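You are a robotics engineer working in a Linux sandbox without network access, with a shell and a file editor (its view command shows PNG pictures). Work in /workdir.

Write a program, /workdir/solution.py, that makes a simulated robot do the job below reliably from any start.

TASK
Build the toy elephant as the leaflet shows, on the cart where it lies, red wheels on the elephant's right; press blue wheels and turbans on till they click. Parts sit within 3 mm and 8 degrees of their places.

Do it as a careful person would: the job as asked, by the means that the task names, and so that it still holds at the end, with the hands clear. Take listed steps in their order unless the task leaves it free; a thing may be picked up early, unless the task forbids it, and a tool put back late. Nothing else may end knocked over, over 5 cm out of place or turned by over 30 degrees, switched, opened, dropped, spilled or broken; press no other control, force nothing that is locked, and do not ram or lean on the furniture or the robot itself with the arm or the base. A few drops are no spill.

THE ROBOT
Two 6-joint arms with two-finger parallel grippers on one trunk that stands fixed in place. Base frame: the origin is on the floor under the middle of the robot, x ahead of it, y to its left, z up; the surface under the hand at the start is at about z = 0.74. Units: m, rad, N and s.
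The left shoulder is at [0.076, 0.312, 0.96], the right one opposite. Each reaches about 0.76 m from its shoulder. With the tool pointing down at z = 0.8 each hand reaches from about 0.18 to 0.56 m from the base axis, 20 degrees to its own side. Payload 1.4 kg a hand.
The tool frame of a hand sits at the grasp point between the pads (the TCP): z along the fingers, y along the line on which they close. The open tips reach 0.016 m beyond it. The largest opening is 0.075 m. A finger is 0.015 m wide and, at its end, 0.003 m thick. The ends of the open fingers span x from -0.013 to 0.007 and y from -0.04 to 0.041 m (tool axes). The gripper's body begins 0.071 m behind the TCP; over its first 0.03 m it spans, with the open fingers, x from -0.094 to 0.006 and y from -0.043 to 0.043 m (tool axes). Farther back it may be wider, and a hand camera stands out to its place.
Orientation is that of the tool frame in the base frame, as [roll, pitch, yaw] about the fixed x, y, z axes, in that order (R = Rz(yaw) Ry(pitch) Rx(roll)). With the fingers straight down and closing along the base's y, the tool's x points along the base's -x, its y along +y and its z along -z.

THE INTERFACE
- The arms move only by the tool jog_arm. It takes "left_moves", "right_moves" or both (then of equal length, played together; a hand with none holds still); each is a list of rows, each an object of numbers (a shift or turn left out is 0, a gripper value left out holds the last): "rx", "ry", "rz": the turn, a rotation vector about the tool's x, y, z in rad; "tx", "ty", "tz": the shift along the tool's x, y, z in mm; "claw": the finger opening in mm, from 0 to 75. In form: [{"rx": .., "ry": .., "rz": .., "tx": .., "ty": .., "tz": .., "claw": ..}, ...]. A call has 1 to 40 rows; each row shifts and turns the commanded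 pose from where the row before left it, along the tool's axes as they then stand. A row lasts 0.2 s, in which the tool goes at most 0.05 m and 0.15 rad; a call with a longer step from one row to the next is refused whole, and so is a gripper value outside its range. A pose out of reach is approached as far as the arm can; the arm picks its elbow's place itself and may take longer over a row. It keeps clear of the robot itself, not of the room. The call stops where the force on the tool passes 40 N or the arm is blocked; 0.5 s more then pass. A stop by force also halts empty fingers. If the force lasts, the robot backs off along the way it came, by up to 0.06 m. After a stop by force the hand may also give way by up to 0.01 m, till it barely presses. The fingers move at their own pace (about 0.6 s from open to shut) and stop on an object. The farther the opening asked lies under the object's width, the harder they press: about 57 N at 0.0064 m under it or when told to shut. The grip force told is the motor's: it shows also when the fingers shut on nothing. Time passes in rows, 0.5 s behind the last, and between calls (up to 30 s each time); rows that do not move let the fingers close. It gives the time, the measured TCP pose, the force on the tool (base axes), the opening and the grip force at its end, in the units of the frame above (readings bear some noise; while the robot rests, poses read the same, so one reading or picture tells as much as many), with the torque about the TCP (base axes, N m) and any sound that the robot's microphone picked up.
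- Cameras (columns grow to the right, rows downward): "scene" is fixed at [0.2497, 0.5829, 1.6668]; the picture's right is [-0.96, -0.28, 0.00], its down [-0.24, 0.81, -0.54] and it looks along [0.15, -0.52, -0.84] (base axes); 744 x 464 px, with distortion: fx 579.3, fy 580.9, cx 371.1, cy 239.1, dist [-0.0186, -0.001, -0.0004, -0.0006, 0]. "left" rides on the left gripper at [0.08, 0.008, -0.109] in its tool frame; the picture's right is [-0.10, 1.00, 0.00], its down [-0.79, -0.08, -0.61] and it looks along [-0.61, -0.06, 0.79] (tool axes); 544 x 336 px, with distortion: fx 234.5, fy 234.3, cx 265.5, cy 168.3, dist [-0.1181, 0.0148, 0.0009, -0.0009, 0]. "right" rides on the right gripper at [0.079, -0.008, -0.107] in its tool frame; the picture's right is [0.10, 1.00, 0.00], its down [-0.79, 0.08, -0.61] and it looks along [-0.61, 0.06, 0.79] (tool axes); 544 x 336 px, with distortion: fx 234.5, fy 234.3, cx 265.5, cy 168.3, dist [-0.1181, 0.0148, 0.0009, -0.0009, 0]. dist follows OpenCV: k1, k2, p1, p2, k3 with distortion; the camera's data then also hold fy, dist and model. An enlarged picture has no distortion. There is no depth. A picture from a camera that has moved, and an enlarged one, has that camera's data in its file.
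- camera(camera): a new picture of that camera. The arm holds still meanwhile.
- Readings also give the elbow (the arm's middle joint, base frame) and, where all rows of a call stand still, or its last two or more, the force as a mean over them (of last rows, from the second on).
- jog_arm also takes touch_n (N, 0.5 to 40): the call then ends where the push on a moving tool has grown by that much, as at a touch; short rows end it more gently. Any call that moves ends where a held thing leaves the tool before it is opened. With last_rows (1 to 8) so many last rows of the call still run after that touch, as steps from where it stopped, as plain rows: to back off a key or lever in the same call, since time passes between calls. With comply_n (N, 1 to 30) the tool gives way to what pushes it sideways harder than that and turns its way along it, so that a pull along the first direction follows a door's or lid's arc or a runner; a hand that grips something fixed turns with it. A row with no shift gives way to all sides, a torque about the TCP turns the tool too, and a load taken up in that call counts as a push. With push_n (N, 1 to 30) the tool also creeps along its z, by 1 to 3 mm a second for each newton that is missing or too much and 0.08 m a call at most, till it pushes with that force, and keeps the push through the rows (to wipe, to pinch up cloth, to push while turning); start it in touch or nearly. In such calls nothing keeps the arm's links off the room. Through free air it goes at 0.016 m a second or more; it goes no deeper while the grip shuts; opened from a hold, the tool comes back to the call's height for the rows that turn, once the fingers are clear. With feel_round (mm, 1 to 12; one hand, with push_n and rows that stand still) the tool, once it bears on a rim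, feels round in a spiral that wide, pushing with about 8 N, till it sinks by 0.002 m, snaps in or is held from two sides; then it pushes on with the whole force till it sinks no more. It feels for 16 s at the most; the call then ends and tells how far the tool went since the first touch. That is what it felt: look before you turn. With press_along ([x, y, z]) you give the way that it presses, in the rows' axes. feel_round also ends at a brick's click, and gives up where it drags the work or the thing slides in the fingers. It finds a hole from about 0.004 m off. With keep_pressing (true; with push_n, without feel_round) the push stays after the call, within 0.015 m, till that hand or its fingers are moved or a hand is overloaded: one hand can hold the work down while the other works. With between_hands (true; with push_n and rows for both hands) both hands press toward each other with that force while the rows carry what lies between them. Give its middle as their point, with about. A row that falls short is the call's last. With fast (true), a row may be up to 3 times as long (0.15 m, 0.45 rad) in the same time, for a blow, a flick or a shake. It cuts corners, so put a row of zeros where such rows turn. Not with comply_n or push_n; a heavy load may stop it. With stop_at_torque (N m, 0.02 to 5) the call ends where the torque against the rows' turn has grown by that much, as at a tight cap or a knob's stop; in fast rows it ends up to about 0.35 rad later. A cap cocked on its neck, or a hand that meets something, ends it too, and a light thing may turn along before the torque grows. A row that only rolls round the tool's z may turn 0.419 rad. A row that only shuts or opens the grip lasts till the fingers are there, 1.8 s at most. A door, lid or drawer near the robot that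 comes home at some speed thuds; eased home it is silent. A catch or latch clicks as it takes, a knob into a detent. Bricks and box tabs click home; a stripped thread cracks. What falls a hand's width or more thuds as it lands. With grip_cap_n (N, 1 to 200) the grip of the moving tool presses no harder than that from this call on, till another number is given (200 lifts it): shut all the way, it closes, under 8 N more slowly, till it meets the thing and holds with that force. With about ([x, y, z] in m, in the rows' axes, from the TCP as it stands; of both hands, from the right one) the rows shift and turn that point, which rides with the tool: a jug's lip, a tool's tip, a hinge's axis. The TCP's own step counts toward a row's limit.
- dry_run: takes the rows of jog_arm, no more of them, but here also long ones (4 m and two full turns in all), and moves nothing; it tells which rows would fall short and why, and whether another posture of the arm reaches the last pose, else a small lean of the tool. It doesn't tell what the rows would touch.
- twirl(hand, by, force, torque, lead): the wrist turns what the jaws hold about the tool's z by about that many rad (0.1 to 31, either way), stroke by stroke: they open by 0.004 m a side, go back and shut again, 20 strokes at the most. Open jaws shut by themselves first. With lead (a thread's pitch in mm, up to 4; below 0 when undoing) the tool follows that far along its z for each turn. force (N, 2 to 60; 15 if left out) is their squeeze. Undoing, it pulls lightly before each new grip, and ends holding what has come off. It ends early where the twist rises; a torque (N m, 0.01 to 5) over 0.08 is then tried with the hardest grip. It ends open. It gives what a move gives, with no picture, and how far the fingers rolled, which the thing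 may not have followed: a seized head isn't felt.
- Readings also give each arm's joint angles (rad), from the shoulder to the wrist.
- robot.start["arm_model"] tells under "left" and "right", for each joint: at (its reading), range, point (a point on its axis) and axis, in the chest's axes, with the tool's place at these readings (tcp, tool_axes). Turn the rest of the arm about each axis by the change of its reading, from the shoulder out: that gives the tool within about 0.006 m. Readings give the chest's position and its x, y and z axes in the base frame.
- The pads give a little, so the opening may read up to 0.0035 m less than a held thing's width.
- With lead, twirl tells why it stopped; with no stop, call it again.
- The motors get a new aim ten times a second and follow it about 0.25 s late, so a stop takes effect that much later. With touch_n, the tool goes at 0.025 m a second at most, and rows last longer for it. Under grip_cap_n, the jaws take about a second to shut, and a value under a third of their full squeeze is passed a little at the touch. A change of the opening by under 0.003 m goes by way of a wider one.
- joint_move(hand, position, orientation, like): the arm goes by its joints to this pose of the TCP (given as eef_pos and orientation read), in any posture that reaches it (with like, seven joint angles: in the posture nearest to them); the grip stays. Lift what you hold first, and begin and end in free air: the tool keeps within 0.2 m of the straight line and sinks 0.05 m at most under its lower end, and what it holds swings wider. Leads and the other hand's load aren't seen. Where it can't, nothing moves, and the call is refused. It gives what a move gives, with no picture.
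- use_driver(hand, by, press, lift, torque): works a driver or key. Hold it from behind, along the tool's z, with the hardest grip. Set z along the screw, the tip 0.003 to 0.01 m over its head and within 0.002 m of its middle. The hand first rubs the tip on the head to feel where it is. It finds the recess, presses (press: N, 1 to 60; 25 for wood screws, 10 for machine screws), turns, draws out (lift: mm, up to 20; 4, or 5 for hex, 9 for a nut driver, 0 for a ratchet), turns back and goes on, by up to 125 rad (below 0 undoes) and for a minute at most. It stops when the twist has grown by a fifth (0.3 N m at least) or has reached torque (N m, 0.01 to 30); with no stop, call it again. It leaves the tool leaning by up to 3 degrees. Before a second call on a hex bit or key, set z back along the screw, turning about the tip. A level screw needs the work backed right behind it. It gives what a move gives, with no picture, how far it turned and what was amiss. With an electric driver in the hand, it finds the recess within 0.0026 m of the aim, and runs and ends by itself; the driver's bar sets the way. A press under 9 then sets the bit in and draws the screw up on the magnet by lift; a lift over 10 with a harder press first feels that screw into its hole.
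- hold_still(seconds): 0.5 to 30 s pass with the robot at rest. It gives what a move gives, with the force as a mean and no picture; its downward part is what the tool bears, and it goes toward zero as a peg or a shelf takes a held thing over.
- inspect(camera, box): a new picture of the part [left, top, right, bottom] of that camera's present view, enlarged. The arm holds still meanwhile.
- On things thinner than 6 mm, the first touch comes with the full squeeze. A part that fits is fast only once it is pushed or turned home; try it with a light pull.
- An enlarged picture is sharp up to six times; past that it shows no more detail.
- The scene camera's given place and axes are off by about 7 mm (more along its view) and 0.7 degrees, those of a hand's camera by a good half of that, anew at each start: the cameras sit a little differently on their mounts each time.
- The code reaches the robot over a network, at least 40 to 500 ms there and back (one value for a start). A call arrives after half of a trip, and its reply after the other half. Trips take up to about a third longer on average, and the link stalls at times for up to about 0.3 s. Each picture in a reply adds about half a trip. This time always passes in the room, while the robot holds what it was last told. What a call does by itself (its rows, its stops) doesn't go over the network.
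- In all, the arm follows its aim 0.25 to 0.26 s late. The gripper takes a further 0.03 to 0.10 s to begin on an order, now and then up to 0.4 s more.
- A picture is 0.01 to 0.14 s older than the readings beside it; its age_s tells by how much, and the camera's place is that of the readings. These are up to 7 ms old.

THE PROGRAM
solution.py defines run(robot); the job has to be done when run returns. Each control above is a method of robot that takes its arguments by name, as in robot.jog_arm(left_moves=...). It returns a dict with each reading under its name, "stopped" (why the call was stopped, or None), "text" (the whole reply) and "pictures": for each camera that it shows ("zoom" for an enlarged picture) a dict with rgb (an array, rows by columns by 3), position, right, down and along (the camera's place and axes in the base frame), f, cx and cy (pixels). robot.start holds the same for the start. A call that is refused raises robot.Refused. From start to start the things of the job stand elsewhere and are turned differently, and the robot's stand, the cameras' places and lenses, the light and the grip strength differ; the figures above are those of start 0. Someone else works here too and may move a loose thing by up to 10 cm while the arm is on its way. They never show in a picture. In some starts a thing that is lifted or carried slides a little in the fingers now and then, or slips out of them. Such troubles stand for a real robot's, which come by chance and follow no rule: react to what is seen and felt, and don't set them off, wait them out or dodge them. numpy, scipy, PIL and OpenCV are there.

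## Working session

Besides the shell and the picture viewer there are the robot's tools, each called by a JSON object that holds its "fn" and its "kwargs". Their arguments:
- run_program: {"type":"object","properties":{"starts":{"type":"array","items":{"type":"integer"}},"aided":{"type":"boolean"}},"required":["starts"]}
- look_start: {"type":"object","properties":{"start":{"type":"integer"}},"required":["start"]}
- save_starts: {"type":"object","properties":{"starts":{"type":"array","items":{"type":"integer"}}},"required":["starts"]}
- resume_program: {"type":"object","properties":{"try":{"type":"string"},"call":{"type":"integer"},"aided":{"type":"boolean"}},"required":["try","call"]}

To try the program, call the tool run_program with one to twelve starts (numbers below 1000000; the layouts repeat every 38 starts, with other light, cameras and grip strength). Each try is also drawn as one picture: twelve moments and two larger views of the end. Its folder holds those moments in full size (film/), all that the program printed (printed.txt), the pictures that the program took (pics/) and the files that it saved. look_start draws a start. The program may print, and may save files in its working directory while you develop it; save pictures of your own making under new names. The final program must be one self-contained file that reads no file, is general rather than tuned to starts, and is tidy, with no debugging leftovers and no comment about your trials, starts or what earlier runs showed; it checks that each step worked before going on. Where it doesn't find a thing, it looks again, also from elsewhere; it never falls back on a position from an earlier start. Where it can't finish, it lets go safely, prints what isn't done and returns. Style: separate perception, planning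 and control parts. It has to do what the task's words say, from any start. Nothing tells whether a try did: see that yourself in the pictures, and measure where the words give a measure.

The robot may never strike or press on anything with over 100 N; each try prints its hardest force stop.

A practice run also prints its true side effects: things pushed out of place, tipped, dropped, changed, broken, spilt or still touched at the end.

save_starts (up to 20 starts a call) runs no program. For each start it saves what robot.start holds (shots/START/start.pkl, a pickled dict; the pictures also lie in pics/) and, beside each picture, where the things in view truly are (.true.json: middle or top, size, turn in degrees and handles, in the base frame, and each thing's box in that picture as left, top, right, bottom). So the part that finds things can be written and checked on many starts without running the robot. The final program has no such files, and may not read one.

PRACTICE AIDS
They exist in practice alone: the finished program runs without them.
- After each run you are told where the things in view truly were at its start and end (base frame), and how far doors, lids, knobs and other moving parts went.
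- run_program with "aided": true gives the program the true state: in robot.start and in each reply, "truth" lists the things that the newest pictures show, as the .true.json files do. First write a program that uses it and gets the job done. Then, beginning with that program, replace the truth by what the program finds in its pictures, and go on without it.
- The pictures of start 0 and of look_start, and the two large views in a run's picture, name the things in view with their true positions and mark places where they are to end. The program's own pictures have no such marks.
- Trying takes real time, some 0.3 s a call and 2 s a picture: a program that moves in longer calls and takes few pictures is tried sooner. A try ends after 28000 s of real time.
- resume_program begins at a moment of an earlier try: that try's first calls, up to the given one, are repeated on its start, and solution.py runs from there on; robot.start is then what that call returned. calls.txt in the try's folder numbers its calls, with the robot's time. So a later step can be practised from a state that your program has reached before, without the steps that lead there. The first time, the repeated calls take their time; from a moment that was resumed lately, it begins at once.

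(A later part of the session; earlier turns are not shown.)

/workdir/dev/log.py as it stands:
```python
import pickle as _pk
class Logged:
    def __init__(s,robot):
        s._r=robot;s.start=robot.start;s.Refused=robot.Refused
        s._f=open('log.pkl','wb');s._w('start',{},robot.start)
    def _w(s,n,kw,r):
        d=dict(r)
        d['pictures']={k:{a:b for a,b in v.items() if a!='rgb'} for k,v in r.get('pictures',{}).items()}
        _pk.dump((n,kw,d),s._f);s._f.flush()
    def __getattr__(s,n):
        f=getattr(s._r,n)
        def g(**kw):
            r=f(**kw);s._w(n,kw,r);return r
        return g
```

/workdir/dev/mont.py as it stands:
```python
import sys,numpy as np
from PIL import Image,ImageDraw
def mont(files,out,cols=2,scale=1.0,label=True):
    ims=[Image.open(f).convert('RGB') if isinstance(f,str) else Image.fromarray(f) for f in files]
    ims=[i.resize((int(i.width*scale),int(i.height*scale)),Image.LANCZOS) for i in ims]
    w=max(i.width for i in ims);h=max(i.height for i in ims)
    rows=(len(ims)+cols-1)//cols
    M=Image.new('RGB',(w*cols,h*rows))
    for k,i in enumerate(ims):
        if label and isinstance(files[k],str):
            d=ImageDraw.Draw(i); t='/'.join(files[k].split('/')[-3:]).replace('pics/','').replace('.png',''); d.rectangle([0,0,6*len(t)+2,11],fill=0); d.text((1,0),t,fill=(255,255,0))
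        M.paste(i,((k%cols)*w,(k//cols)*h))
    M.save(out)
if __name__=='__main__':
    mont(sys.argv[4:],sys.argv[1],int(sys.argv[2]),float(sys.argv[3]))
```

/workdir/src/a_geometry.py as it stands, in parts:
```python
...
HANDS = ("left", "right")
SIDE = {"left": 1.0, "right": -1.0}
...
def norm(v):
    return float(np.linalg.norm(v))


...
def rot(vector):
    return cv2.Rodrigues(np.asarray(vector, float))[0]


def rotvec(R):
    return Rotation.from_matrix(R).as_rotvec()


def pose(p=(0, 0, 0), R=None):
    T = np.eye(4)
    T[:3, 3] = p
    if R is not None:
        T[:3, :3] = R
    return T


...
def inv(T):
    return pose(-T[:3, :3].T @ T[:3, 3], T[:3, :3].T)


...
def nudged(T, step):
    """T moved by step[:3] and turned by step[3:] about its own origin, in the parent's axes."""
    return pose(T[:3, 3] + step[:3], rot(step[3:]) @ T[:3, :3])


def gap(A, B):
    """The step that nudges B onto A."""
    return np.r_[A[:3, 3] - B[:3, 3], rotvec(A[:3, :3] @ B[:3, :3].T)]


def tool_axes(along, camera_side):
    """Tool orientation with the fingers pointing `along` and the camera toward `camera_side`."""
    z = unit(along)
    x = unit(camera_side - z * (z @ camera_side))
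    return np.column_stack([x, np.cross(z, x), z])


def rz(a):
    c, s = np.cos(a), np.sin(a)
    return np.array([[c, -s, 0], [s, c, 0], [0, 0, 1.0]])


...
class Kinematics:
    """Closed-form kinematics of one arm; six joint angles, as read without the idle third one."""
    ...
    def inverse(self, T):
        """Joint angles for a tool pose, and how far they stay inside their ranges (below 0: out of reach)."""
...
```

```bash
cd /workdir; grep -v -E '^(left_|chest|right_(elbow|torq|grip))' runs/005_start0/printed.txt | cut -c1-175 | head -90; ls runs/005_start0; head -5 runs/005_start0/calls.txt;  grep -o '([0-9]*, [0-9]*, 3) .*' runs/005_start0/printed.txt
```

```text
/workdir/runs/005_start0 2 ['Refused', 'start']
{} 1 0.9 [0.2738, -0.4436, 0.9916] [-3.13, 0.002, 3.14] [-0.504, 0.08, 0.0, 1.695, 1.358, 1.58, -0.503] [0.2, 0.2, -0.4] [] 0.5
t: 0.9
right_eef_pos: [0.2738, -0.4436, 0.9916]
right_orientation: [-3.13, 0.002, 3.14]
right_contact_force: [0.2, 0.2, -0.4]
right_mean force: [0.14, -0.06, -0.11]
right_joint angles: [-0.504, 0.08, 0.0, 1.695, 1.358, 1.58, -0.503]
right joints allow a turn about the tool's z of: [2.793, -1.571]
dict_keys(['stopped', 'text', 't', 'left_eef_pos', 'left_orientation', 'left_contact_force', 'left_mean force', 'left_torque', 'left_gripper_width', 'left_gripper_force', 'lef
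{} 1 1.9 [0.2738, -0.4436, 0.9916] [-3.13, 0.002, 3.14] [-0.504, 0.08, 0.0, 1.695, 1.358, 1.58, -0.503] [-0.3, -0.1, -0.3] [] 0.54
{} 1 3.0 [0.2738, -0.4437, 0.9916] [-3.13, 0.002, 3.14] [-0.504, 0.08, 0.0, 1.695, 1.358, 1.58, -0.503] [0.1, 0.5, 0.3] [] 0.54
{'tx': -20, 'ty': 40, 'tz': 20} 5 4.8 [0.3732, -0.246, 0.8884] [-3.138, 0.0, 3.14] [0.152, 0.391, 0.0, 1.724, 1.028, 1.574, 0.154] [-3.7, -0.9, -1.3] [] 1.07
t: 4.8
right_eef_pos: [0.3732, -0.246, 0.8884]
right_orientation: [-3.138, 0.0, 3.14]
right_contact_force: [-3.7, -0.9, -1.3]
right_joint angles: [0.152, 0.391, 0.0, 1.724, 1.028, 1.574, 0.154]
right joints allow a turn about the tool's z of: [1.92, -2.269]
{} 1 5.8 [0.3732, -0.2455, 0.8872] [-3.138, -0.002, -3.141] [0.154, 0.394, 0.0, 1.724, 1.026, 1.574, 0.152] [-1.3, -1.1, 0.7] [] 0.57
{} 1 6.8 [0.3733, -0.2455, 0.8873] [-3.138, -0.002, -3.141] [0.154, 0.394, 0.0, 1.724, 1.026, 1.574, 0.152] [-1.2, 0.2, 0.8] [] 1.17
{'tx': 1} 1 7.9 [0.3732, -0.2453, 0.8876] [-3.138, -0.002, -3.14] [0.154, 0.394, 0.0, 1.723, 1.028, 1.574, 0.154] [-1.7, 0.1, -0.1] [] 0.83
{'tx': 1} 1 8.9 [0.3732, -0.2447, 0.8876] [-3.138, -0.002, 3.142] [0.155, 0.394, 0.0, 1.723, 1.026, 1.574, 0.155] [0.8, -0.1, -0.1] [] 0.69
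{'tx': 1} 1 9.9 [0.373, -0.2444, 0.8876] [-3.138, -0.002, 3.142] [0.157, 0.393, 0.0, 1.724, 1.026, 1.574, 0.157] [0.4, -0.4, 0.5] [] 0.7
{'tx': 1} 1 10.9 [0.372, -0.2446, 0.8886] [-3.138, 0.0, 3.142] [0.157, 0.387, 0.0, 1.728, 1.028, 1.574, 0.157] [1.8, 0.3, 0.6] [] 0.51
{'tx': 1} 1 11.9 [0.3698, -0.2446, 0.8886] [-3.136, -0.002, 3.142] [0.157, 0.38, 0.0, 1.737, 1.026, 1.574, 0.157] [1.4, -0.8, -0.3] [] 1.03
{'tx': 1} 1 12.9 [0.3687, -0.2446, 0.888] [-3.136, -0.003, 3.142] [0.157, 0.38, 0.0, 1.742, 1.025, 1.574, 0.157] [2.0, -0.6, 0.9] [] 0.73
{'tx': 1} 1 13.9 [0.3675, -0.2448, 0.8883] [-3.136, -0.005, -3.141] [0.157, 0.377, 0.0, 1.745, 1.025, 1.574, 0.157] [0.5, 0.6, 0.3] [] 0.97
{'tx': 1} 1 14.9 [0.3664, -0.2449, 0.8884] [-3.136, -0.005, -3.141] [0.157, 0.372, 0.0, 1.751, 1.025, 1.574, 0.157] [2.2, -0.1, 0.0] [] 0.54
{'tx': -1} 1 15.9 [0.3662, -0.2445, 0.8882] [-3.137, -0.007, 3.142] [0.159, 0.374, 0.0, 1.751, 1.025, 1.574, 0.159] [-3.1, -0.8, 0.3] [] 0.68
{'tx': -1} 1 17.0 [0.3664, -0.2445, 0.8883] [-3.136, -0.005, 3.141] [0.159, 0.374, 0.0, 1.751, 1.025, 1.574, 0.159] [0.3, 0.7, -0.4] [] 1.06
{'tx': -1} 1 18.0 [0.3666, -0.2447, 0.8884] [-3.136, -0.005, 3.141] [0.159, 0.374, 0.0, 1.751, 1.025, 1.574, 0.159] [-0.3, 0.4, -0.9] [] 0.62
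{'tx': -1} 1 19.0 [0.3672, -0.2446, 0.8888] [-3.136, -0.004, 3.141] [0.159, 0.374, 0.0, 1.749, 1.025, 1.574, 0.159] [-1.3, 0.5, -0.2] [] 1.11
{'tx': -1} 1 20.0 [0.3702, -0.2444, 0.8899] [-3.138, 0.003, 3.142] [0.157, 0.377, 0.0, 1.738, 1.025, 1.574, 0.159] [-1.4, -0.1, -0.1] [] 0.68
{'tx': -1} 1 21.1 [0.3717, -0.2441, 0.8898] [-3.138, 0.003, 3.142] [0.157, 0.382, 0.0, 1.73, 1.028, 1.574, 0.159] [-0.9, -0.7, -1.0] [] 0.76
{'tx': -1} 1 22.1 [0.372, -0.2441, 0.8895] [-3.138, 0.002, 3.142] [0.157, 0.386, 0.0, 1.726, 1.03, 1.574, 0.159] [-0.7, -0.3, -0.4] [] 1.36
{'tx': -1} 1 23.2 [0.3738, -0.2443, 0.8898] [-3.138, 0.003, 3.14] [0.157, 0.389, 0.0, 1.719, 1.03, 1.576, 0.159] [0.0, -0.7, 0.1] [] 0.76
{'tx': -1} 1 24.2 [0.3749, -0.2441, 0.8896] [-3.138, 0.003, 3.14] [0.155, 0.393, 0.0, 1.714, 1.03, 1.576, 0.157] [-1.3, 0.5, 0.5] [] 0.68
{'tx': -1} 1 25.2 [0.376, -0.2435, 0.8898] [-3.138, 0.005, 3.142] [0.157, 0.398, 0.0, 1.707, 1.033, 1.576, 0.159] [-4.7, -1.4, -1.4] [] 0.48
{'tx': -1} 1 26.3 [0.3759, -0.2439, 0.8897] [-3.138, 0.003, 3.14] [0.157, 0.398, 0.0, 1.707, 1.033, 1.576, 0.159] [-1.9, 0.7, -0.1] [] 0.53
{'tx': -1} 1 27.4 [0.3774, -0.2443, 0.8893] [-3.138, 0.003, 3.139] [0.155, 0.403, 0.0, 1.702, 1.035, 1.576, 0.157] [-3.7, 0.1, -0.7] [] 0.9
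{'ty': 1} 1 28.5 [0.3775, -0.2429, 0.8899] [-3.138, 0.004, -3.141] [0.159, 0.403, 0.0, 1.698, 1.037, 1.576, 0.159] [-1.5, -1.2, 0.1] [] 0.85
{'ty': 1} 1 29.5 [0.3775, -0.2426, 0.8891] [-3.138, 0.002, -3.141] [0.159, 0.407, 0.0, 1.698, 1.037, 1.576, 0.161] [0.2, -0.8, 0.5] [] 0.74
{'ty': 1} 1 30.6 [0.3784, -0.2419, 0.8894] [-3.138, 0.002, -3.141] [0.161, 0.41, 0.0, 1.691, 1.038, 1.576, 0.162] [-2.4, -1.4, -0.9] [] 0.6
{'ty': 1} 1 31.6 [0.3785, -0.2418, 0.8895] [-3.138, 0.004, -3.141] [0.161, 0.41, 0.0, 1.691, 1.038, 1.576, 0.162] [-0.1, -0.8, -1.0] [] 0.56
{'ty': 1} 1 32.6 [0.3783, -0.2397, 0.889] [-3.138, 0.002, 3.14] [0.166, 0.412, 0.0, 1.691, 1.038, 1.576, 0.168] [-1.5, -0.1, 1.0] [] 0.96
{'ty': 1} 1 33.6 [0.3782, -0.2384, 0.8891] [-3.138, 0.002, -3.141] [0.171, 0.412, 0.0, 1.691, 1.038, 1.576, 0.171] [-1.2, -0.9, 0.4] [] 0.66
{'ty': 1} 1 34.6 [0.378, -0.2371, 0.8894] [-3.138, 0.002, -3.141] [0.175, 0.41, 0.0, 1.691, 1.038, 1.576, 0.175] [0.4, 0.2, -0.2] [] 0.69
{'ty': 1} 1 35.6 [0.3778, -0.2364, 0.8893] [-3.138, 0.002, 3.14] [0.176, 0.412, 0.0, 1.689, 1.04, 1.576, 0.176] [-2.2, -0.9, -1.7] [] 0.77
{'ty': -1} 1 36.6 [0.3782, -0.2367, 0.8891] [-3.138, 0.002, 3.14] [0.175, 0.412, 0.0, 1.691, 1.038, 1.576, 0.176] [0.0, 0.2, -0.4] [] 0.72
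{'ty': -1} 1 37.6 [0.378, -0.2373, 0.8892] [-3.137, 0.002, 3.138] [0.173, 0.412, 0.0, 1.691, 1.038, 1.576, 0.176] [-1.7, 0.4, -0.1] [] 0.78
{'ty': -1} 1 38.7 [0.378, -0.2382, 0.8896] [-3.137, 0.002, 3.136] [0.171, 0.412, 0.0, 1.691, 1.038, 1.576, 0.175] [-0.2, 0.0, -0.9] [] 1.04
{'ty': -1} 1 39.7 [0.3781, -0.2386, 0.8895] [-3.137, 0.002, 3.138] [0.169, 0.412, 0.0, 1.691, 1.038, 1.576, 0.173] [-0.8, -0.6, 0.1] [] 0.59
{'ty': -1} 1 40.7 [0.3786, -0.2399, 0.8893] [-3.137, 0.002, 3.14] [0.166, 0.412, 0.0, 1.691, 1.038, 1.576, 0.168] [0.1, 0.8, -0.3] [] 0.57
{'ty': -1} 1 41.7 [0.3786, -0.241, 0.8895] [-3.137, 0.002, 3.138] [0.164, 0.41, 0.0, 1.691, 1.038, 1.576, 0.166] [1.2, 0.4, 0.8] [] 0.53
{'ty': -1} 1 42.8 [0.3784, -0.242, 0.8895] [-3.137, 0.002, 3.138] [0.161, 0.41, 0.0, 1.691, 1.04, 1.576, 0.164] [1.2, 0.7, 0.0] [] 0.6
{'ty': -1} 1 43.8 [0.3788, -0.2431, 0.8894] [-3.137, 0.002, 3.138] [0.157, 0.41, 0.0, 1.691, 1.038, 1.576, 0.161] [0.6, 0.4, 0.1] [] 0.89
{'ty': -1} 1 44.9 [0.378, -0.2445, 0.8888] [-3.136, -0.002, 3.14] [0.154, 0.41, 0.0, 1.695, 1.038, 1.576, 0.157] [0.4, 0.5, 0.2] [] 0.52
{'ty': -1} 1 45.9 [0.3781, -0.2454, 0.8887] [-3.136, -0.002, 3.14] [0.152, 0.41, 0.0, 1.695, 1.04, 1.576, 0.154] [0.9, -0.3, 0.4] [] 0.8
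{'ty': -1} 1 46.9 [0.3782, -0.2464, 0.8886] [-3.136, -0.002, 3.14] [0.148, 0.41, 0.0, 1.695, 1.04, 1.576, 0.152] [1.3, -0.5, 0.3] [] 0.66
{'ty': -1} 1 48.0 [0.3782, -0.2463, 0.8886] [-3.136, -0.002, 3.14] [0.148, 0.41, 0.0, 1.695, 1.04, 1.576, 0.152] [0.9, 0.3, -0.5] [] 0.66
{'tz': 1} 1 49.0 [0.3783, -0.2472, 0.8887] [-3.136, -0.002, 3.14] [0.147, 0.41, 0.0, 1.695, 1.038, 1.576, 0.148] [0.5, -0.5, 0.1] [] 0.88
{'tz': 1} 1 50.0 [0.3778, -0.2467, 0.8878] [-3.136, -0.003, 3.14] [0.148, 0.41, 0.0, 1.698, 1.037, 1.576, 0.15] [-2.5, -1.2, 0.2] [] 0.51
{'tz': 1} 1 51.0 [0.3779, -0.2472, 0.8875] [-3.136, -0.002, 3.14] [0.147, 0.41, 0.0, 1.7, 1.033, 1.576, 0.148] [0.6, 0.4, 0.9] [] 0.7
{'tz': 1} 1 52.0 [0.377, -0.248, 0.8859] [-3.136, -0.003, 3.14] [0.145, 0.41, 0.0, 1.707, 1.028, 1.576, 0.147] [1.2, 0.5, -0.8] [] 0.73
{'tz': 1} 1 53.0 [0.3778, -0.2482, 0.8851] [-3.136, 0.0, 3.14] [0.145, 0.41, 0.0, 1.709, 1.023, 1.576, 0.147] [0.0, 0.4, -0.5] [] 0.66
{'tz': 1} 1 54.0 [0.378, -0.2482, 0.885] [-3.136, 0.0, 3.14] [0.145, 0.41, 0.0, 1.709, 1.023, 1.576, 0.147] [0.4, 0.0, 0.5] [] 1.02
{'tz': 1} 1 55.0 [0.3779, -0.2481, 0.8839] [-3.136, 0.002, 3.14] [0.145, 0.41, 0.0, 1.714, 1.016, 1.576, 0.147] [1.9, 0.2, 0.2] [] 1.01
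{'tz': 1} 1 56.1 [0.3783, -0.2476, 0.8837] [-3.136, 0.003, 3.14] [0.147, 0.41, 0.0, 1.714, 1.014, 1.576, 0.147] [0.8, -0.2, 0.5] [] 0.79
{'tz': -1} 1 57.1 [0.3782, -0.2476, 0.8837] [-3.136, 0.003, 3.14] [0.147, 0.41, 0.0, 1.714, 1.014, 1.576, 0.147] [0.3, 0.4, 1.2] [] 0.85
{'tz': -1} 1 58.1 [0.378, -0.2474, 0.8837] [-3.136, 0.002, -3.141] [0.147, 0.412, 0.0, 1.714, 1.016, 1.576, 0.147] [-3.3, -1.0, -0.5] [] 0.79
{'tz': -1} 1 59.1 [0.3779, -0.2477, 0.8838] [-3.136, 0.0, -3.141] [0.147, 0.412, 0.0, 1.714, 1.018, 1.576, 0.147] [-4.2, -1.2, -0.9] [] 1.38
{'tz': -1} 1 60.1 [0.3779, -0.2479, 0.8842] [-3.136, 0.002, 3.14] [0.145, 0.41, 0.0, 1.712, 1.019, 1.576, 0.147] [0.4, 0.1, -0.5] [] 0.68
{'tz': -1} 1 61.1 [0.3779, -0.2479, 0.8843] [-3.136, 0.002, 3.14] [0.145, 0.41, 0.0, 1.712, 1.018, 1.576, 0.147] [-1.4, 0.5, -0.3] [] 0.67
{'tz': -1} 1 62.1 [0.3769, -0.248, 0.8853] [-3.136, -0.002, 3.14] [0.145, 0.41, 0.0, 1.71, 1.025, 1.576, 0.147] [0.3, -0.2, -1.0] [] 0.68
{'tz': -1} 1 63.2 [0.3766, -0.2485, 0.8855] [-3.134, -0.005, 3.14] [0.145, 0.41, 0.0, 1.709, 1.028, 1.576, 0.147] [-2.3, -0.2, -1.3] [] 0.66
{'tz': -1} 1 64.2 [0.3765, -0.2482, 0.887] [-3.134, -0.005, 3.14] [0.145, 0.408, 0.0, 1.705, 1.035, 1.576, 0.147] [-0.6, 0.7, 0.2] [] 1.01
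{'tz': -1} 1 65.2 [0.3767, -0.2487, 0.8874] [-3.134, -0.005, 3.14] [0.143, 0.408, 0.0, 1.703, 1.037, 1.576, 0.147] [-2.3, 0.8, -1.5] [] 0.7
{'tz': -1} 1 66.2 [0.3771, -0.2485, 0.8891] [-3.134, -0.005, 3.14] [0.145, 0.408, 0.0, 1.696, 1.044, 1.576, 0.147] [-1.0, 0.3, -0.4] [] 0.68
{'tz': -1} 1 67.2 [0.3772, -0.2484, 0.8902] [-3.134, -0.005, 3.14] [0.145, 0.408, 0.0, 1.693, 1.047, 1.576, 0.147] [1.2, 0.8, -0.6] [] 0.67
{'tz': -1} 1 68.2 [0.377, -0.2481, 0.891] [-3.134, -0.005, 3.14] [0.145, 0.405, 0.0, 1.693, 1.049, 1.576, 0.147] [-0.5, -0.6, -1.4] [] 0.63
{'stopped': None, 'text': 'right hand would fall short: row 1 (row 1: joint 4 at its end (1 is at the shoulder); short by 0.762 m and 0.0 rad; no clear posture reaches the las
taken dict_keys(['stopped', 'text', 'taken', 'truth', 'pictures']) 0.6434447765350342
2.68 times; it has an f, cx and cy of its own dict_keys(['stopped', 'text', '2.68 times; it has an f, cx and cy of its own', 'truth', 'pictures']) (333, 544, 3) 0.566725969314
0.76 times; it has an f, cx and cy of its own dict_keys(['stopped', 'text', '0.76 times; it has an f, cx and cy of its own', 'truth', 'pictures']) (333, 544, 3) 0.796240329742
2.25 times; it has an f, cx and cy of its own dict_keys(['stopped', 'text', '2.25 times; it has an f, cx and cy of its own', 'truth', 'pictures']) (333, 544, 3) 0.600086450576
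4.58 times; it has an f, cx and cy of its own dict_keys(['stopped', 'text', '4.58 times; it has an f, cx and cy of its own', 'truth', 'pictures']) (462, 744, 3) 0.884244441986
t: 72.2
right_eef_pos: [0.3771, -0.2481, 0.8911]
right_orientation: [-3.134, -0.003, 3.14]
calls.txt
film
film.png
log.pkl
pics
printed.txt
solution.py
1 0.9 s jog_arm
2 1.9 s jog_arm
3 3.0 s jog_arm
4 4.8 s jog_arm
5 5.8 s jog_arm
(333, 544, 3) 0.5667259693145752
(333, 544, 3) 0.7962403297424316
(333, 544, 3) 0.6000864505767822
(462, 744, 3) 0.884244441986084
```

```bash
cd /workdir; cat > dev/simple_arm.py <<'E'
class SArm:
    def __init__(s,robot,hand):
        s.r=robot;s.h=hand;s.k=Kinematics(hand);s.note(robot.start);s.cmd=s.T.copy()
    def note(s,r):
        s.T=pose(np.array(r[s.h+'_eef_pos'])*1e3,Rotation.from_euler('xyz',r[s.h+'_orientation']).as_matrix());s.last=r
    def rows(s,path,claw=None):
        out=[]
        for P in path:
            D=inv(s.cmd)@P;v=rotvec(D[:3,:3])
            row=dict(zip(['tx','ty','tz','rx','ry','rz'],map(float,np.r_[D[:3,3],v])))
            if claw is not None:row['claw']=claw
            out.append(row);s.cmd=P
        return out
    def go(s,T,claw=None,step=40,**k):
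        g=gap(T,s.cmd);n=int(max(norm(g[:3])/step,norm(g[3:])/0.14))+1
        path=[nudged(s.cmd,g*(i+1)/n) for i in range(n)]+[T]
        r=s.r.jog_arm(**{s.h+'_moves':s.rows(path,claw)},**k);s.note(r)
        if r['stopped']:print('STOP',r['stopped']);s.cmd=s.T.copy()
        return r
def box_for(c,p,rad):
    d=np.array(p)/1e3-c['position'];z=d@c['along'];x=d@c['right']/z;y=d@c['down']/z
    r2=x*x+y*y;k=1+c['dist'][0]*r2+c['dist'][1]*r2*r2
    u=c['cx']+c['f']*x*k;v=c['cy']+c['f']*y*k;R=c['f']*rad/1e3/z
    H,W=c['rgb'].shape[:2]
    if z<0 or not(5<u<W-5 and 5<v<H-5):return None
    return [int(max(0,u-R)),int(max(0,v-R)),int(min(W,u+R)),int(min(H,v+R))]
E
cat src/a_geometry.py dev/log.py dev/simple_arm.py > solution.py; cat >> solution.py <<'E'
import time
def run(robot):
    t0=time.time()
    robot=Logged(robot)
    rng=np.random.default_rng(1)
    A={h:SArm(robot,h) for h in HANDS}
    tr=robot.start['truth']
    e=[t for t in tr if t['name']=='elephant ears'][0]['centre']
    C=np.array([e[0]*1e3-100,e[1]*1e3+187,780])
    park={h:pose([230,480*SIDE[h],1000],tool_axes(-Z,-X)) for h in HANDS}
    for h in HANDS: A[h].go(park[h])
    for h in HANDS:
        a=A[h]
        for w in [75,50,25,0]:
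            a.go(a.cmd,claw=w)
            robot.inspect(camera=h,box=[170,100,360,230])
            robot.camera(camera=h)
        a.go(a.cmd,claw=75)
        n=0
        while n<36:
            p=np.array([rng.uniform(280,C[0]+110),C[1]+SIDE[h]*rng.uniform(-20,250),rng.uniform(880,960)])
            yaw=rng.uniform(-1.7,1.7);R=rot(np.r_[rng.normal(0,.3,2),0]*(n%2))@rz(yaw)@tool_axes(-Z,-X)
            if R[2,2]>-0.8:continue
            T=pose(p,R);g=gap(T,a.cmd)
            if min(a.k.inverse(nudged(a.cmd,g*t))[1] for t in np.linspace(.1,1,10))<0.08:continue
            a.go(T);n+=1
            robot.camera(camera=h)
        a.go(park[h])
    A['left'].go(pose([120,520,1000],tool_axes(-Z,-Y)))
    A['right'].go(pose([120,-520,1000],tool_axes(-Z,Y)))
    c=robot.camera(camera='scene')['pictures']['scene']
    for p,rad in [(C,130),(C+80*X,55),(C-80*X,55),(C,55)]+[(np.array(t['centre'])*1e3,max(55,max(t['size'])*600)) for t in tr]:
        b=box_for(c,p,rad)
        if b:robot.inspect(camera='scene',box=b)
    print(t0,time.time()-t0)
E
```

```text
(no output)
```

{"fn": "run_program", "kwargs": {"starts": [0,2,6,12], "aided": true}}

```text
start 0: the program ran to its end; ended at 282 s after 196 calls; force stops 0; side effects: none; picture: runs/006_start0/film.png
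truly, at the start (base frame, m): red wheel with axle middle [0.318, 0.28, 0.768], turned -69.0 degrees; red wheel with axle middle [0.398, 0.28, 0.768], turned -69.0 degrees; wooden elephant middle [0.558, 0.37, 0.791], turned 152.0 degrees; elephant ears middle [0.533, -0.107, 0.77], turned -90.0 degrees; red saddle middle [0.486, 0.2, 0.76], turned -45.0 degrees; yellow seat middle [0.367, 0.424, 0.751], turned 17.0 degrees; toy parasol middle [0.494, -0.017, 0.776], turned -89.0 degrees; blue rider middle [0.598, -0.087, 0.764], turned 144.0 degrees; green guard middle [0.268, -0.143, 0.762], turned 41.0 degrees; blue rider middle [0.376, 0.009, 0.764], turned -62.0 degrees; green guard middle [0.259, -0.209, 0.762], turned -109.0 degrees; blue wheel middle [0.318, -0.07, 0.768], turned 180.0 degrees; blue wheel middle [0.398, -0.07, 0.768], turned 180.0 degrees; orange turban middle [0.599, -0.033, 0.748], turned 129.0 degrees; orange turban middle [0.309, 0.019, 0.748], turned -41.0 degrees; gilt spire middle [0.273, -0.48, 0.76], turned -90.0 degrees
truly, at the end (base frame, m): red wheel with axle middle [0.318, 0.28, 0.768], turned -69.0 degrees; red wheel with axle middle [0.398, 0.28, 0.768], turned -69.0 degrees; wooden elephant middle [0.558, 0.37, 0.791], turned 152.0 degrees; elephant ears middle [0.533, -0.107, 0.77], turned -90.0 degrees; red saddle middle [0.486, 0.2, 0.76], turned -45.0 degrees; yellow seat middle [0.367, 0.424, 0.751], turned 17.0 degrees; toy parasol middle [0.494, -0.017, 0.776], turned -89.0 degrees; blue rider middle [0.598, -0.087, 0.764], turned 144.0 degrees; green guard middle [0.268, -0.143, 0.762], turned 41.0 degrees; blue rider middle [0.376, 0.009, 0.764], turned -62.0 degrees; green guard middle [0.259, -0.209,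 0.762], turned -109.0 degrees; blue wheel middle [0.318, -0.07, 0.768], turned 180.0 degrees; blue wheel middle [0.398, -0.07, 0.768], turned 180.0 degrees; orange turban middle [0.599, -0.033, 0.748], turned 129.0 degrees; orange turban middle [0.309, 0.019, 0.748], turned -41.0 degrees; gilt spire middle [0.273, -0.48, 0.76], turned -90.0 degrees
1797974881.521125 220.37955117225647

start 2: the program ran to its end; ended at 249 s after 197 calls; force stops 0; side effects: none; picture: runs/006_start2/film.png
truly, at the start (base frame, m): red wheel with axle middle [0.318, 0.28, 0.768], turned -69.0 degrees; red wheel with axle middle [0.398, 0.28, 0.768], turned -69.0 degrees; wooden elephant middle [0.515, 0.194, 0.791], turned 9.0 degrees; elephant ears middle [0.533, -0.107, 0.77], turned -90.0 degrees; red saddle middle [0.516, 0.263, 0.76], turned -164.0 degrees; yellow seat middle [0.477, 0.362, 0.751], turned 8.0 degrees; toy parasol middle [0.301, -0.26, 0.776], turned -78.0 degrees; blue rider middle [0.608, -0.122, 0.764], turned -34.0 degrees; green guard middle [0.702, -0.174, 0.762], turned -12.0 degrees; blue rider middle [0.46, -0.066, 0.764], turned 164.0 degrees; green guard middle [0.455, -0.279, 0.762], turned 107.0 degrees; blue wheel middle [0.318, -0.07, 0.768], turned 180.0 degrees; blue wheel middle [0.398, -0.07, 0.768], turned 180.0 degrees; orange turban middle [0.423, -0.216, 0.748], turned -55.0 degrees; orange turban middle [0.628, -0.225, 0.748], turned 72.0 degrees; pine toy cart middle [0.433, 0.08, 0.776], turned 180.0 degrees
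truly, at the end (base frame, m): red wheel with axle middle [0.318, 0.28, 0.768], turned -69.0 degrees; red wheel with axle middle [0.398, 0.28, 0.768], turned -69.0 degrees; wooden elephant middle [0.515, 0.194, 0.791], turned 9.0 degrees; elephant ears middle [0.533, -0.107, 0.77], turned -90.0 degrees; red saddle middle [0.516, 0.263, 0.76], turned -164.0 degrees; yellow seat middle [0.477, 0.362, 0.751], turned 8.0 degrees; toy parasol middle [0.301, -0.26, 0.776], turned -78.0 degrees; blue rider middle [0.608, -0.122, 0.764], turned -34.0 degrees; green guard middle [0.702, -0.174, 0.762], turned -12.0 degrees; blue rider middle [0.46, -0.066, 0.764], turned 164.0 degrees; green guard middle [0.455, -0.279, 0.762], turned 107.0 degrees; blue wheel middle [0.318, -0.07, 0.768], turned 180.0 degrees; blue wheel middle [0.398, -0.07, 0.768], turned 180.0 degrees; orange turban middle [0.423, -0.216, 0.748], turned -55.0 degrees; orange turban middle [0.628, -0.225, 0.748], turned 72.0 degrees; gilt spire middle [0.273, -0.48, 0.76], turned -90.0 degrees
1797974880.3742292 209.35415077209473

start 6: the program ran to its end; ended at 223 s after 197 calls; force stops 0; side effects: none; picture: runs/006_start6/film.png
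truly, at the start (base frame, m): red wheel with axle middle [0.318, 0.28, 0.768], turned -69.0 degrees; red wheel with axle middle [0.398, 0.28, 0.768], turned -69.0 degrees; wooden elephant middle [0.535, 0.392, 0.791], turned -144.0 degrees; elephant ears middle [0.533, -0.107, 0.77], turned -90.0 degrees; red saddle middle [0.493, 0.25, 0.76], turned -99.0 degrees; yellow seat middle [0.599, 0.24, 0.751], turned 151.0 degrees; toy parasol middle [0.483, -0.233, 0.776], turned -96.0 degrees; blue rider middle [0.342, -0.176, 0.764], turned -49.0 degrees; green guard middle [0.473, -0.141, 0.762], turned 59.0 degrees; blue rider middle [0.636, 0.103, 0.764], turned 159.0 degrees; green guard middle [0.379, -0.277, 0.762], turned 124.0 degrees; blue wheel middle [0.318, -0.07, 0.768], turned -180.0 degrees; blue wheel middle [0.398, -0.07, 0.768], turned -180.0 degrees; orange turban middle [0.614, -0.117, 0.748], turned 115.0 degrees; orange turban middle [0.468, -0.063, 0.748], turned 170.0 degrees; gilt spire middle [0.273, -0.48, 0.76], turned -90.0 degrees
truly, at the end (base frame, m): red wheel with axle middle [0.318, 0.28, 0.768], turned -69.0 degrees; red wheel with axle middle [0.398, 0.28, 0.768], turned -69.0 degrees; wooden elephant middle [0.535, 0.392, 0.791], turned -144.0 degrees; elephant ears middle [0.533, -0.107, 0.77], turned -90.0 degrees; red saddle middle [0.493, 0.25, 0.76], turned -99.0 degrees; yellow seat middle [0.599, 0.24, 0.751], turned 151.0 degrees; toy parasol middle [0.483, -0.233, 0.776], turned -96.0 degrees; blue rider middle [0.342, -0.176, 0.764], turned -49.0 degrees; green guard middle [0.473, -0.141, 0.762], turned 59.0 degrees; blue rider middle [0.636, 0.103, 0.764], turned 159.0 degrees; green guard middle [0.379,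 -0.277, 0.762], turned 124.0 degrees; blue wheel middle [0.318, -0.07, 0.768], turned -180.0 degrees; blue wheel middle [0.398, -0.07, 0.768], turned -180.0 degrees; orange turban middle [0.614, -0.117, 0.748], turned 115.0 degrees; orange turban middle [0.468, -0.063, 0.748], turned 170.0 degrees; gilt spire middle [0.273, -0.48, 0.76], turned -90.0 degrees
1797974879.448493 201.81980299949646

start 12: the program ran to its end; ended at 254 s after 197 calls; force stops 0; side effects: none; picture: runs/006_start12/film.png
truly, at the start (base frame, m): red wheel with axle middle [0.318, 0.23, 0.768], turned -69.0 degrees; red wheel with axle middle [0.398, 0.23, 0.768], turned -69.0 degrees; wooden elephant middle [0.545, 0.261, 0.791], turned 175.0 degrees; elephant ears middle [0.533, -0.157, 0.77], turned -90.0 degrees; red saddle middle [0.523, 0.111, 0.76], turned -91.0 degrees; yellow seat middle [0.24, 0.097, 0.751], turned 132.0 degrees; toy parasol middle [0.48, -0.058, 0.776], turned 94.0 degrees; blue rider middle [0.414, -0.266, 0.764], turned 145.0 degrees; green guard middle [0.494, -0.216, 0.762], turned 132.0 degrees; blue rider middle [0.24, -0.083, 0.764], turned -120.0 degrees; green guard middle [0.365, -0.203, 0.762], turned 127.0 degrees; blue wheel middle [0.318, -0.12, 0.768], turned 180.0 degrees; blue wheel middle [0.398, -0.12, 0.768], turned 180.0 degrees; orange turban middle [0.239, -0.004, 0.748], turned -157.0 degrees; orange turban middle [0.592, -0.084, 0.748], turned -92.0 degrees; pine toy cart middle [0.433, 0.03, 0.776], turned 180.0 degrees
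truly, at the end (base frame, m): red wheel with axle middle [0.318, 0.23, 0.768], turned -69.0 degrees; red wheel with axle middle [0.398, 0.23, 0.768], turned -69.0 degrees; wooden elephant middle [0.545, 0.261, 0.791], turned 175.0 degrees; elephant ears middle [0.533, -0.157, 0.77], turned -90.0 degrees; red saddle middle [0.523, 0.111, 0.76], turned -91.0 degrees; yellow seat middle [0.24, 0.097, 0.751], turned 132.0 degrees; toy parasol middle [0.48, -0.058, 0.776], turned 94.0 degrees; blue rider middle [0.414, -0.266, 0.764], turned 145.0 degrees; green guard middle [0.494, -0.216, 0.762], turned 132.0 degrees; blue rider middle [0.24, -0.083, 0.764], turned -120.0 degrees; green guard middle [0.365, -0.203, 0.762], turned 127.0 degrees; blue wheel middle [0.318, -0.12, 0.768], turned 180.0 degrees; blue wheel middle [0.398, -0.12, 0.768], turned 180.0 degrees; orange turban middle [0.239, -0.004, 0.748], turned -157.0 degrees; orange turban middle [0.592, -0.084, 0.748], turned -92.0 degrees; gilt spire middle [0.273, -0.53, 0.76], turned -90.0 degrees
1797974879.9291313 208.456622838974
```

```bash
cd /workdir; ls runs
```

```text
002_start0
003_start0
004_start6
005_start0
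006_start0
006_start12
006_start2
006_start6
```

```bash
cd /workdir; ls runs/006_start0/pics | grep png | tr '\n' ' '; R=runs/006_start0/pics; python3 dev/mont.py tmp/a.png 3 1 $R/001_zoom.png $R/003_zoom.png $R/005_zoom.png $R/007_zoom.png $R/008_left.png $R/009_left.png $R/010_left.png $R/011_left.png $R/060_right.png $R/061_right.png runs/006_start6/pics/060_right.png runs/006_start2/pics/060_right.png; df -h . | tail -1
```

```text
000_left.png 000_right.png 000_scene.png 004_zoom.png 005_left.png 008_zoom.png 009_left.png 011_zoom.png 012_left.png 014_zoom.png 015_left.png 020_left.png 022_left.png 025_left.png 027_left.png 030_left.png 032_left.png 035_left.png 037_left.png 040_left.png 042_left.png 045_left.png 047_left.png 050_left.png 052_left.png 055_left.png 057_left.png 060_left.png 062_left.png 065_left.png 067_left.png 070_left.png 072_left.png 075_left.png 077_left.png 079_left.png 082_left.png 085_left.png 088_left.png 091_left.png 093_left.png 096_left.png 098_left.png 100_left.png 103_left.png 105_left.png 107_left.png 111_zoom.png 112_right.png 114_zoom.png 115_right.png 117_zoom.png 118_right.png 121_zoom.png 122_right.png 125_right.png 128_right.png 130_right.png 133_right.png 135_right.png 137_right.png 139_right.png 142_right.png 144_right.png 147_right.png 149_right.png 151_right.png 154_right.png 156_right.png 158_right.png 160_right.png 163_right.png 165_right.png 167_right.png 169_right.png 172_right.png 174_right.png 176_right.png 178_right.png 181_right.png 183_right.png 185_right.png 187_right.png 189_right.png 192_right.png 194_right.png 196_right.png 198_right.png 201_right.png 203_right.png 205_right.png 210_scene.png 211_zoom.png 212_zoom.png 213_zoom.png 214_zoom.png 215_zoom.png 216_zoom.png 217_zoom.png 218_zoom.png 219_zoom.png 220_zoom.png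 221_zoom.png 222_zoom.png 223_zoom.png 224_zoom.png 225_zoom.png 226_zoom.png 227_zoom.png 228_zoom.png 229_zoom.png /dev/vda        252G  1.6G   80G   2% /Traceback (most recent call last):
  File "/workdir/dev/mont.py", line 15, in <module>
    mont(sys.argv[4:],sys.argv[1],int(sys.argv[2]),float(sys.argv[3]))
    ~~~~^^^^^^^^^^^^^^^^^^^^^^^^^^^^^^^^^^^^^^^^^^^^^^^^^^^^^^^^^^^^^^
  File "/workdir/dev/mont.py", line 4, in mont
    ims=[Image.open(f).convert('RGB') if isinstance(f,str) else Image.fromarray(f) for f in files]
         ~~~~~~~~~~^^^
    fp = builtins.open(filename, "rb")
FileNotFoundError: [Errno 2] No such file or directory: 'runs/006_start0/pics/001_zoom.png'
```

View /workdir/tmp/a.png

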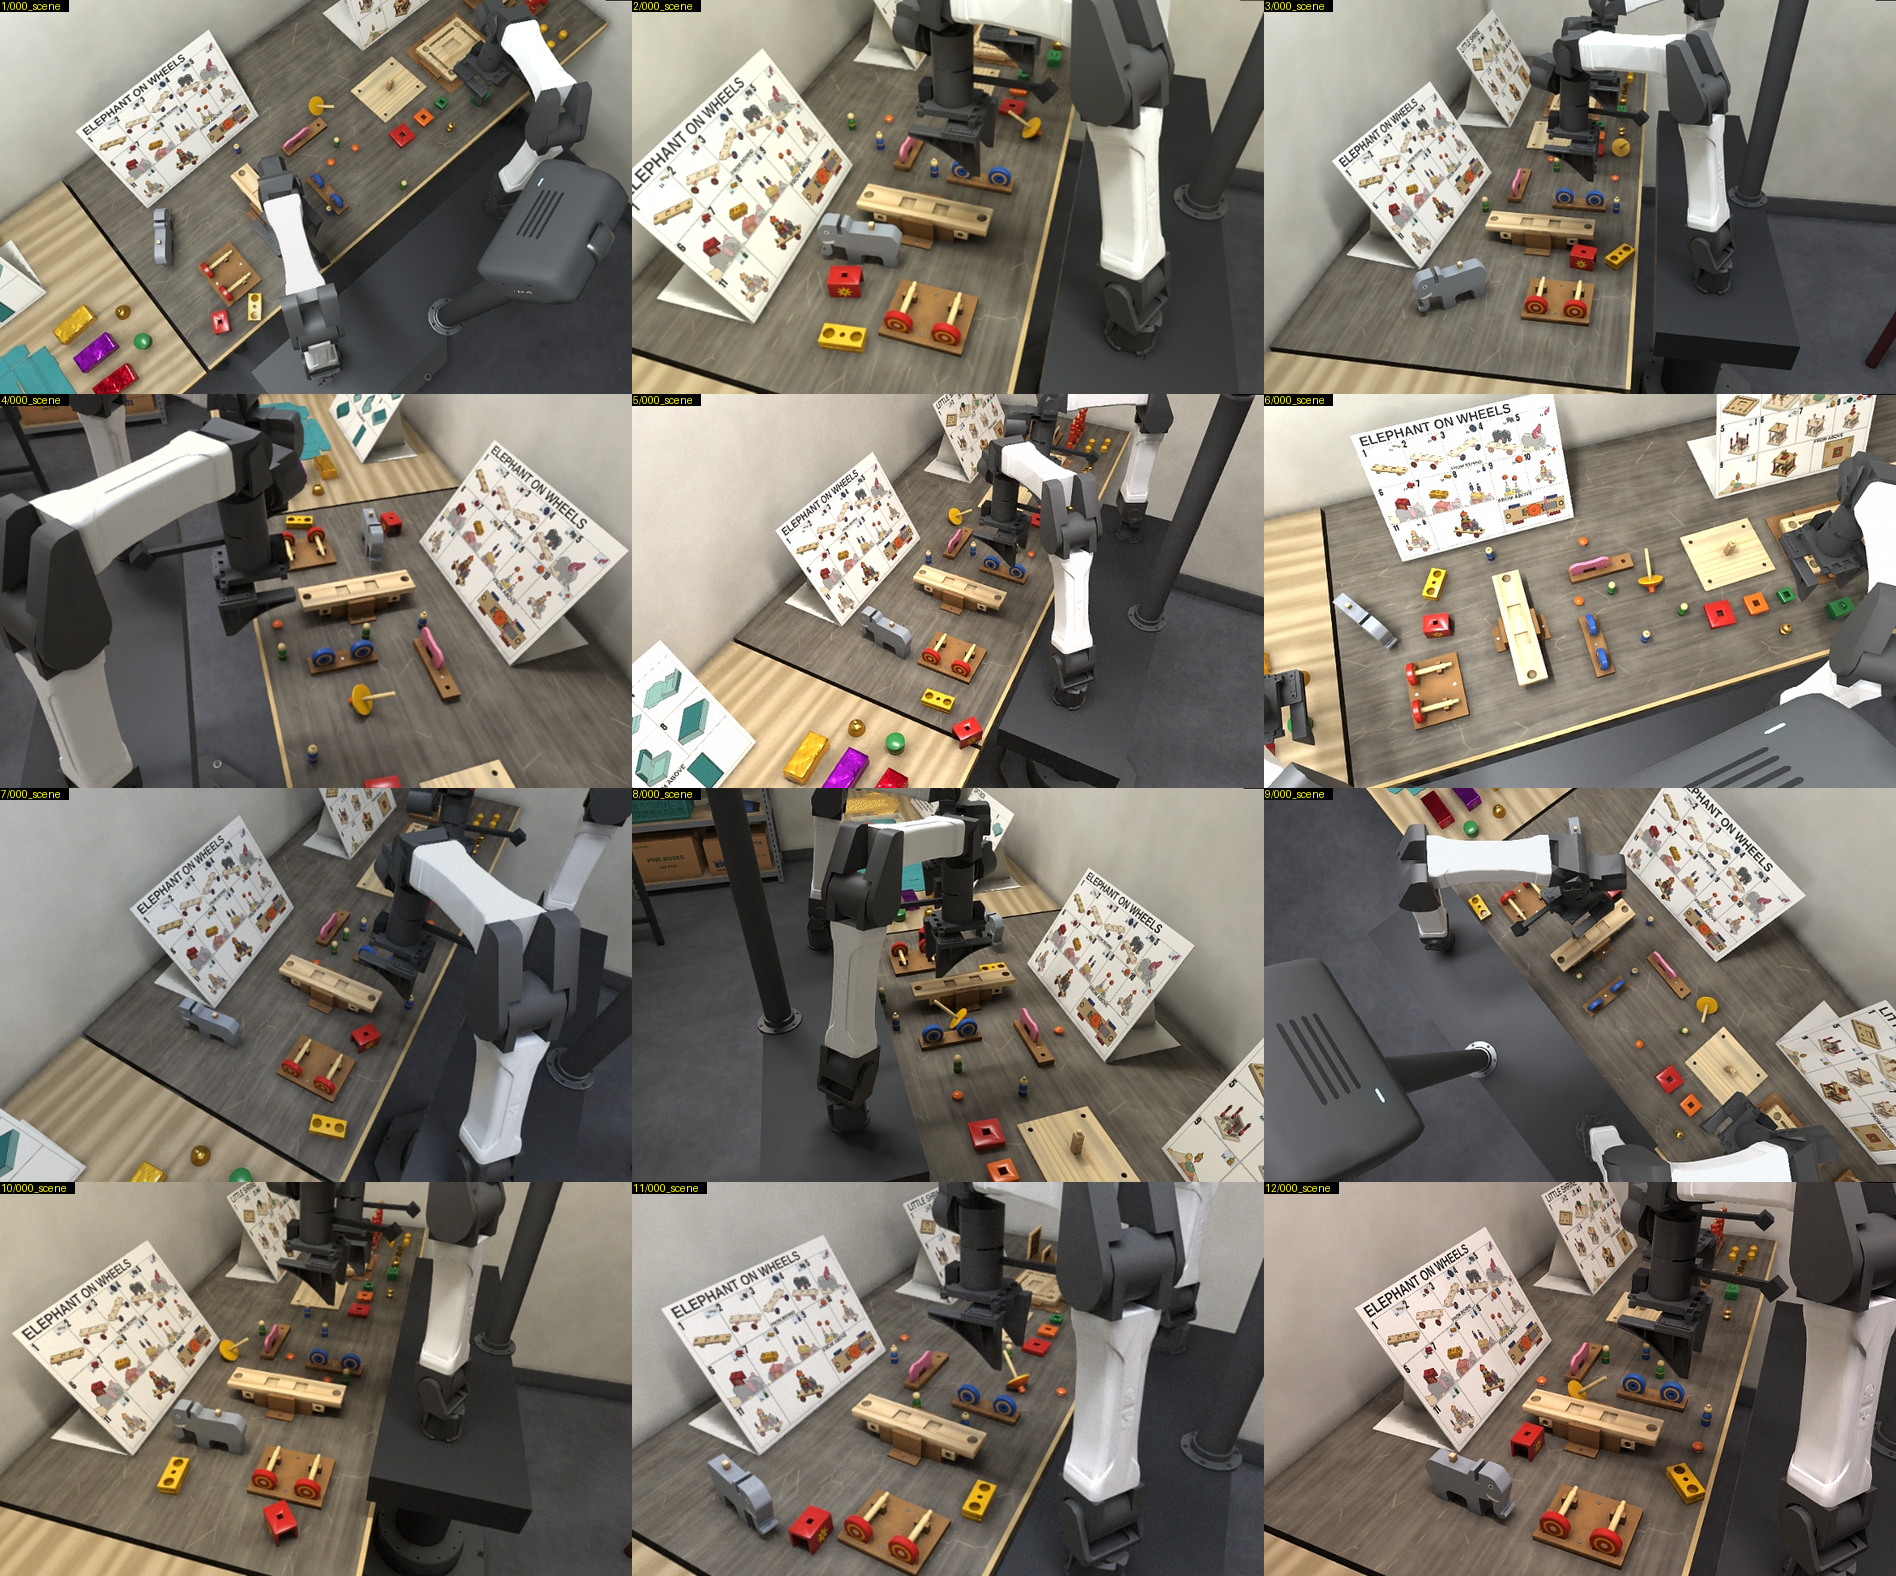

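```bash
cd /workdir; cat > dev/load.py <<'E'
import pickle,glob,os,numpy as np,cv2
def load(run):
    d=run if os.path.isdir(run) else '/workdir/runs/'+run
    L=[];f=open(d+'/log.pkl','rb')
    while True:
        try:L.append(pickle.load(f))
        except Exception:break
    files=sorted([p for p in glob.glob(d+'/pics/*.png') if not os.path.basename(p).startswith('000_')],key=lambda p:int(os.path.basename(p).split('_')[0]))
    P=[];last=L[0][2];i=0
    for c,(n,kw,r) in enumerate(L):
        if 't' in r:last=r
        if n in('camera','inspect'):
            p=dict(list(r['pictures'].values())[0]);p.update(file=files[i] if i<len(files) else None,camera=kw['camera'],zoom=n=='inspect',read=last,call=c,truth=r.get('truth'));i+=1;P.append(p)
    return L,P
def rgb(p):return cv2.imread(p['file'])[...,::-1].copy()
E
rm tmp/a.png; python3 - <<'E'
import sys;sys.path.insert(0,'dev')
from load import *;from mont import mont
L,P=load('006_start0');L6,P6=load('006_start6');L2,P2=load('006_start2')
print(len(P))
mont([P[i]['file'] for i in [0,2,4,6,7,8,9,10,60,61]]+[P6[60]['file'],P2[60]['file']],'tmp/a.png',3,1)
E
```

```text
108
```

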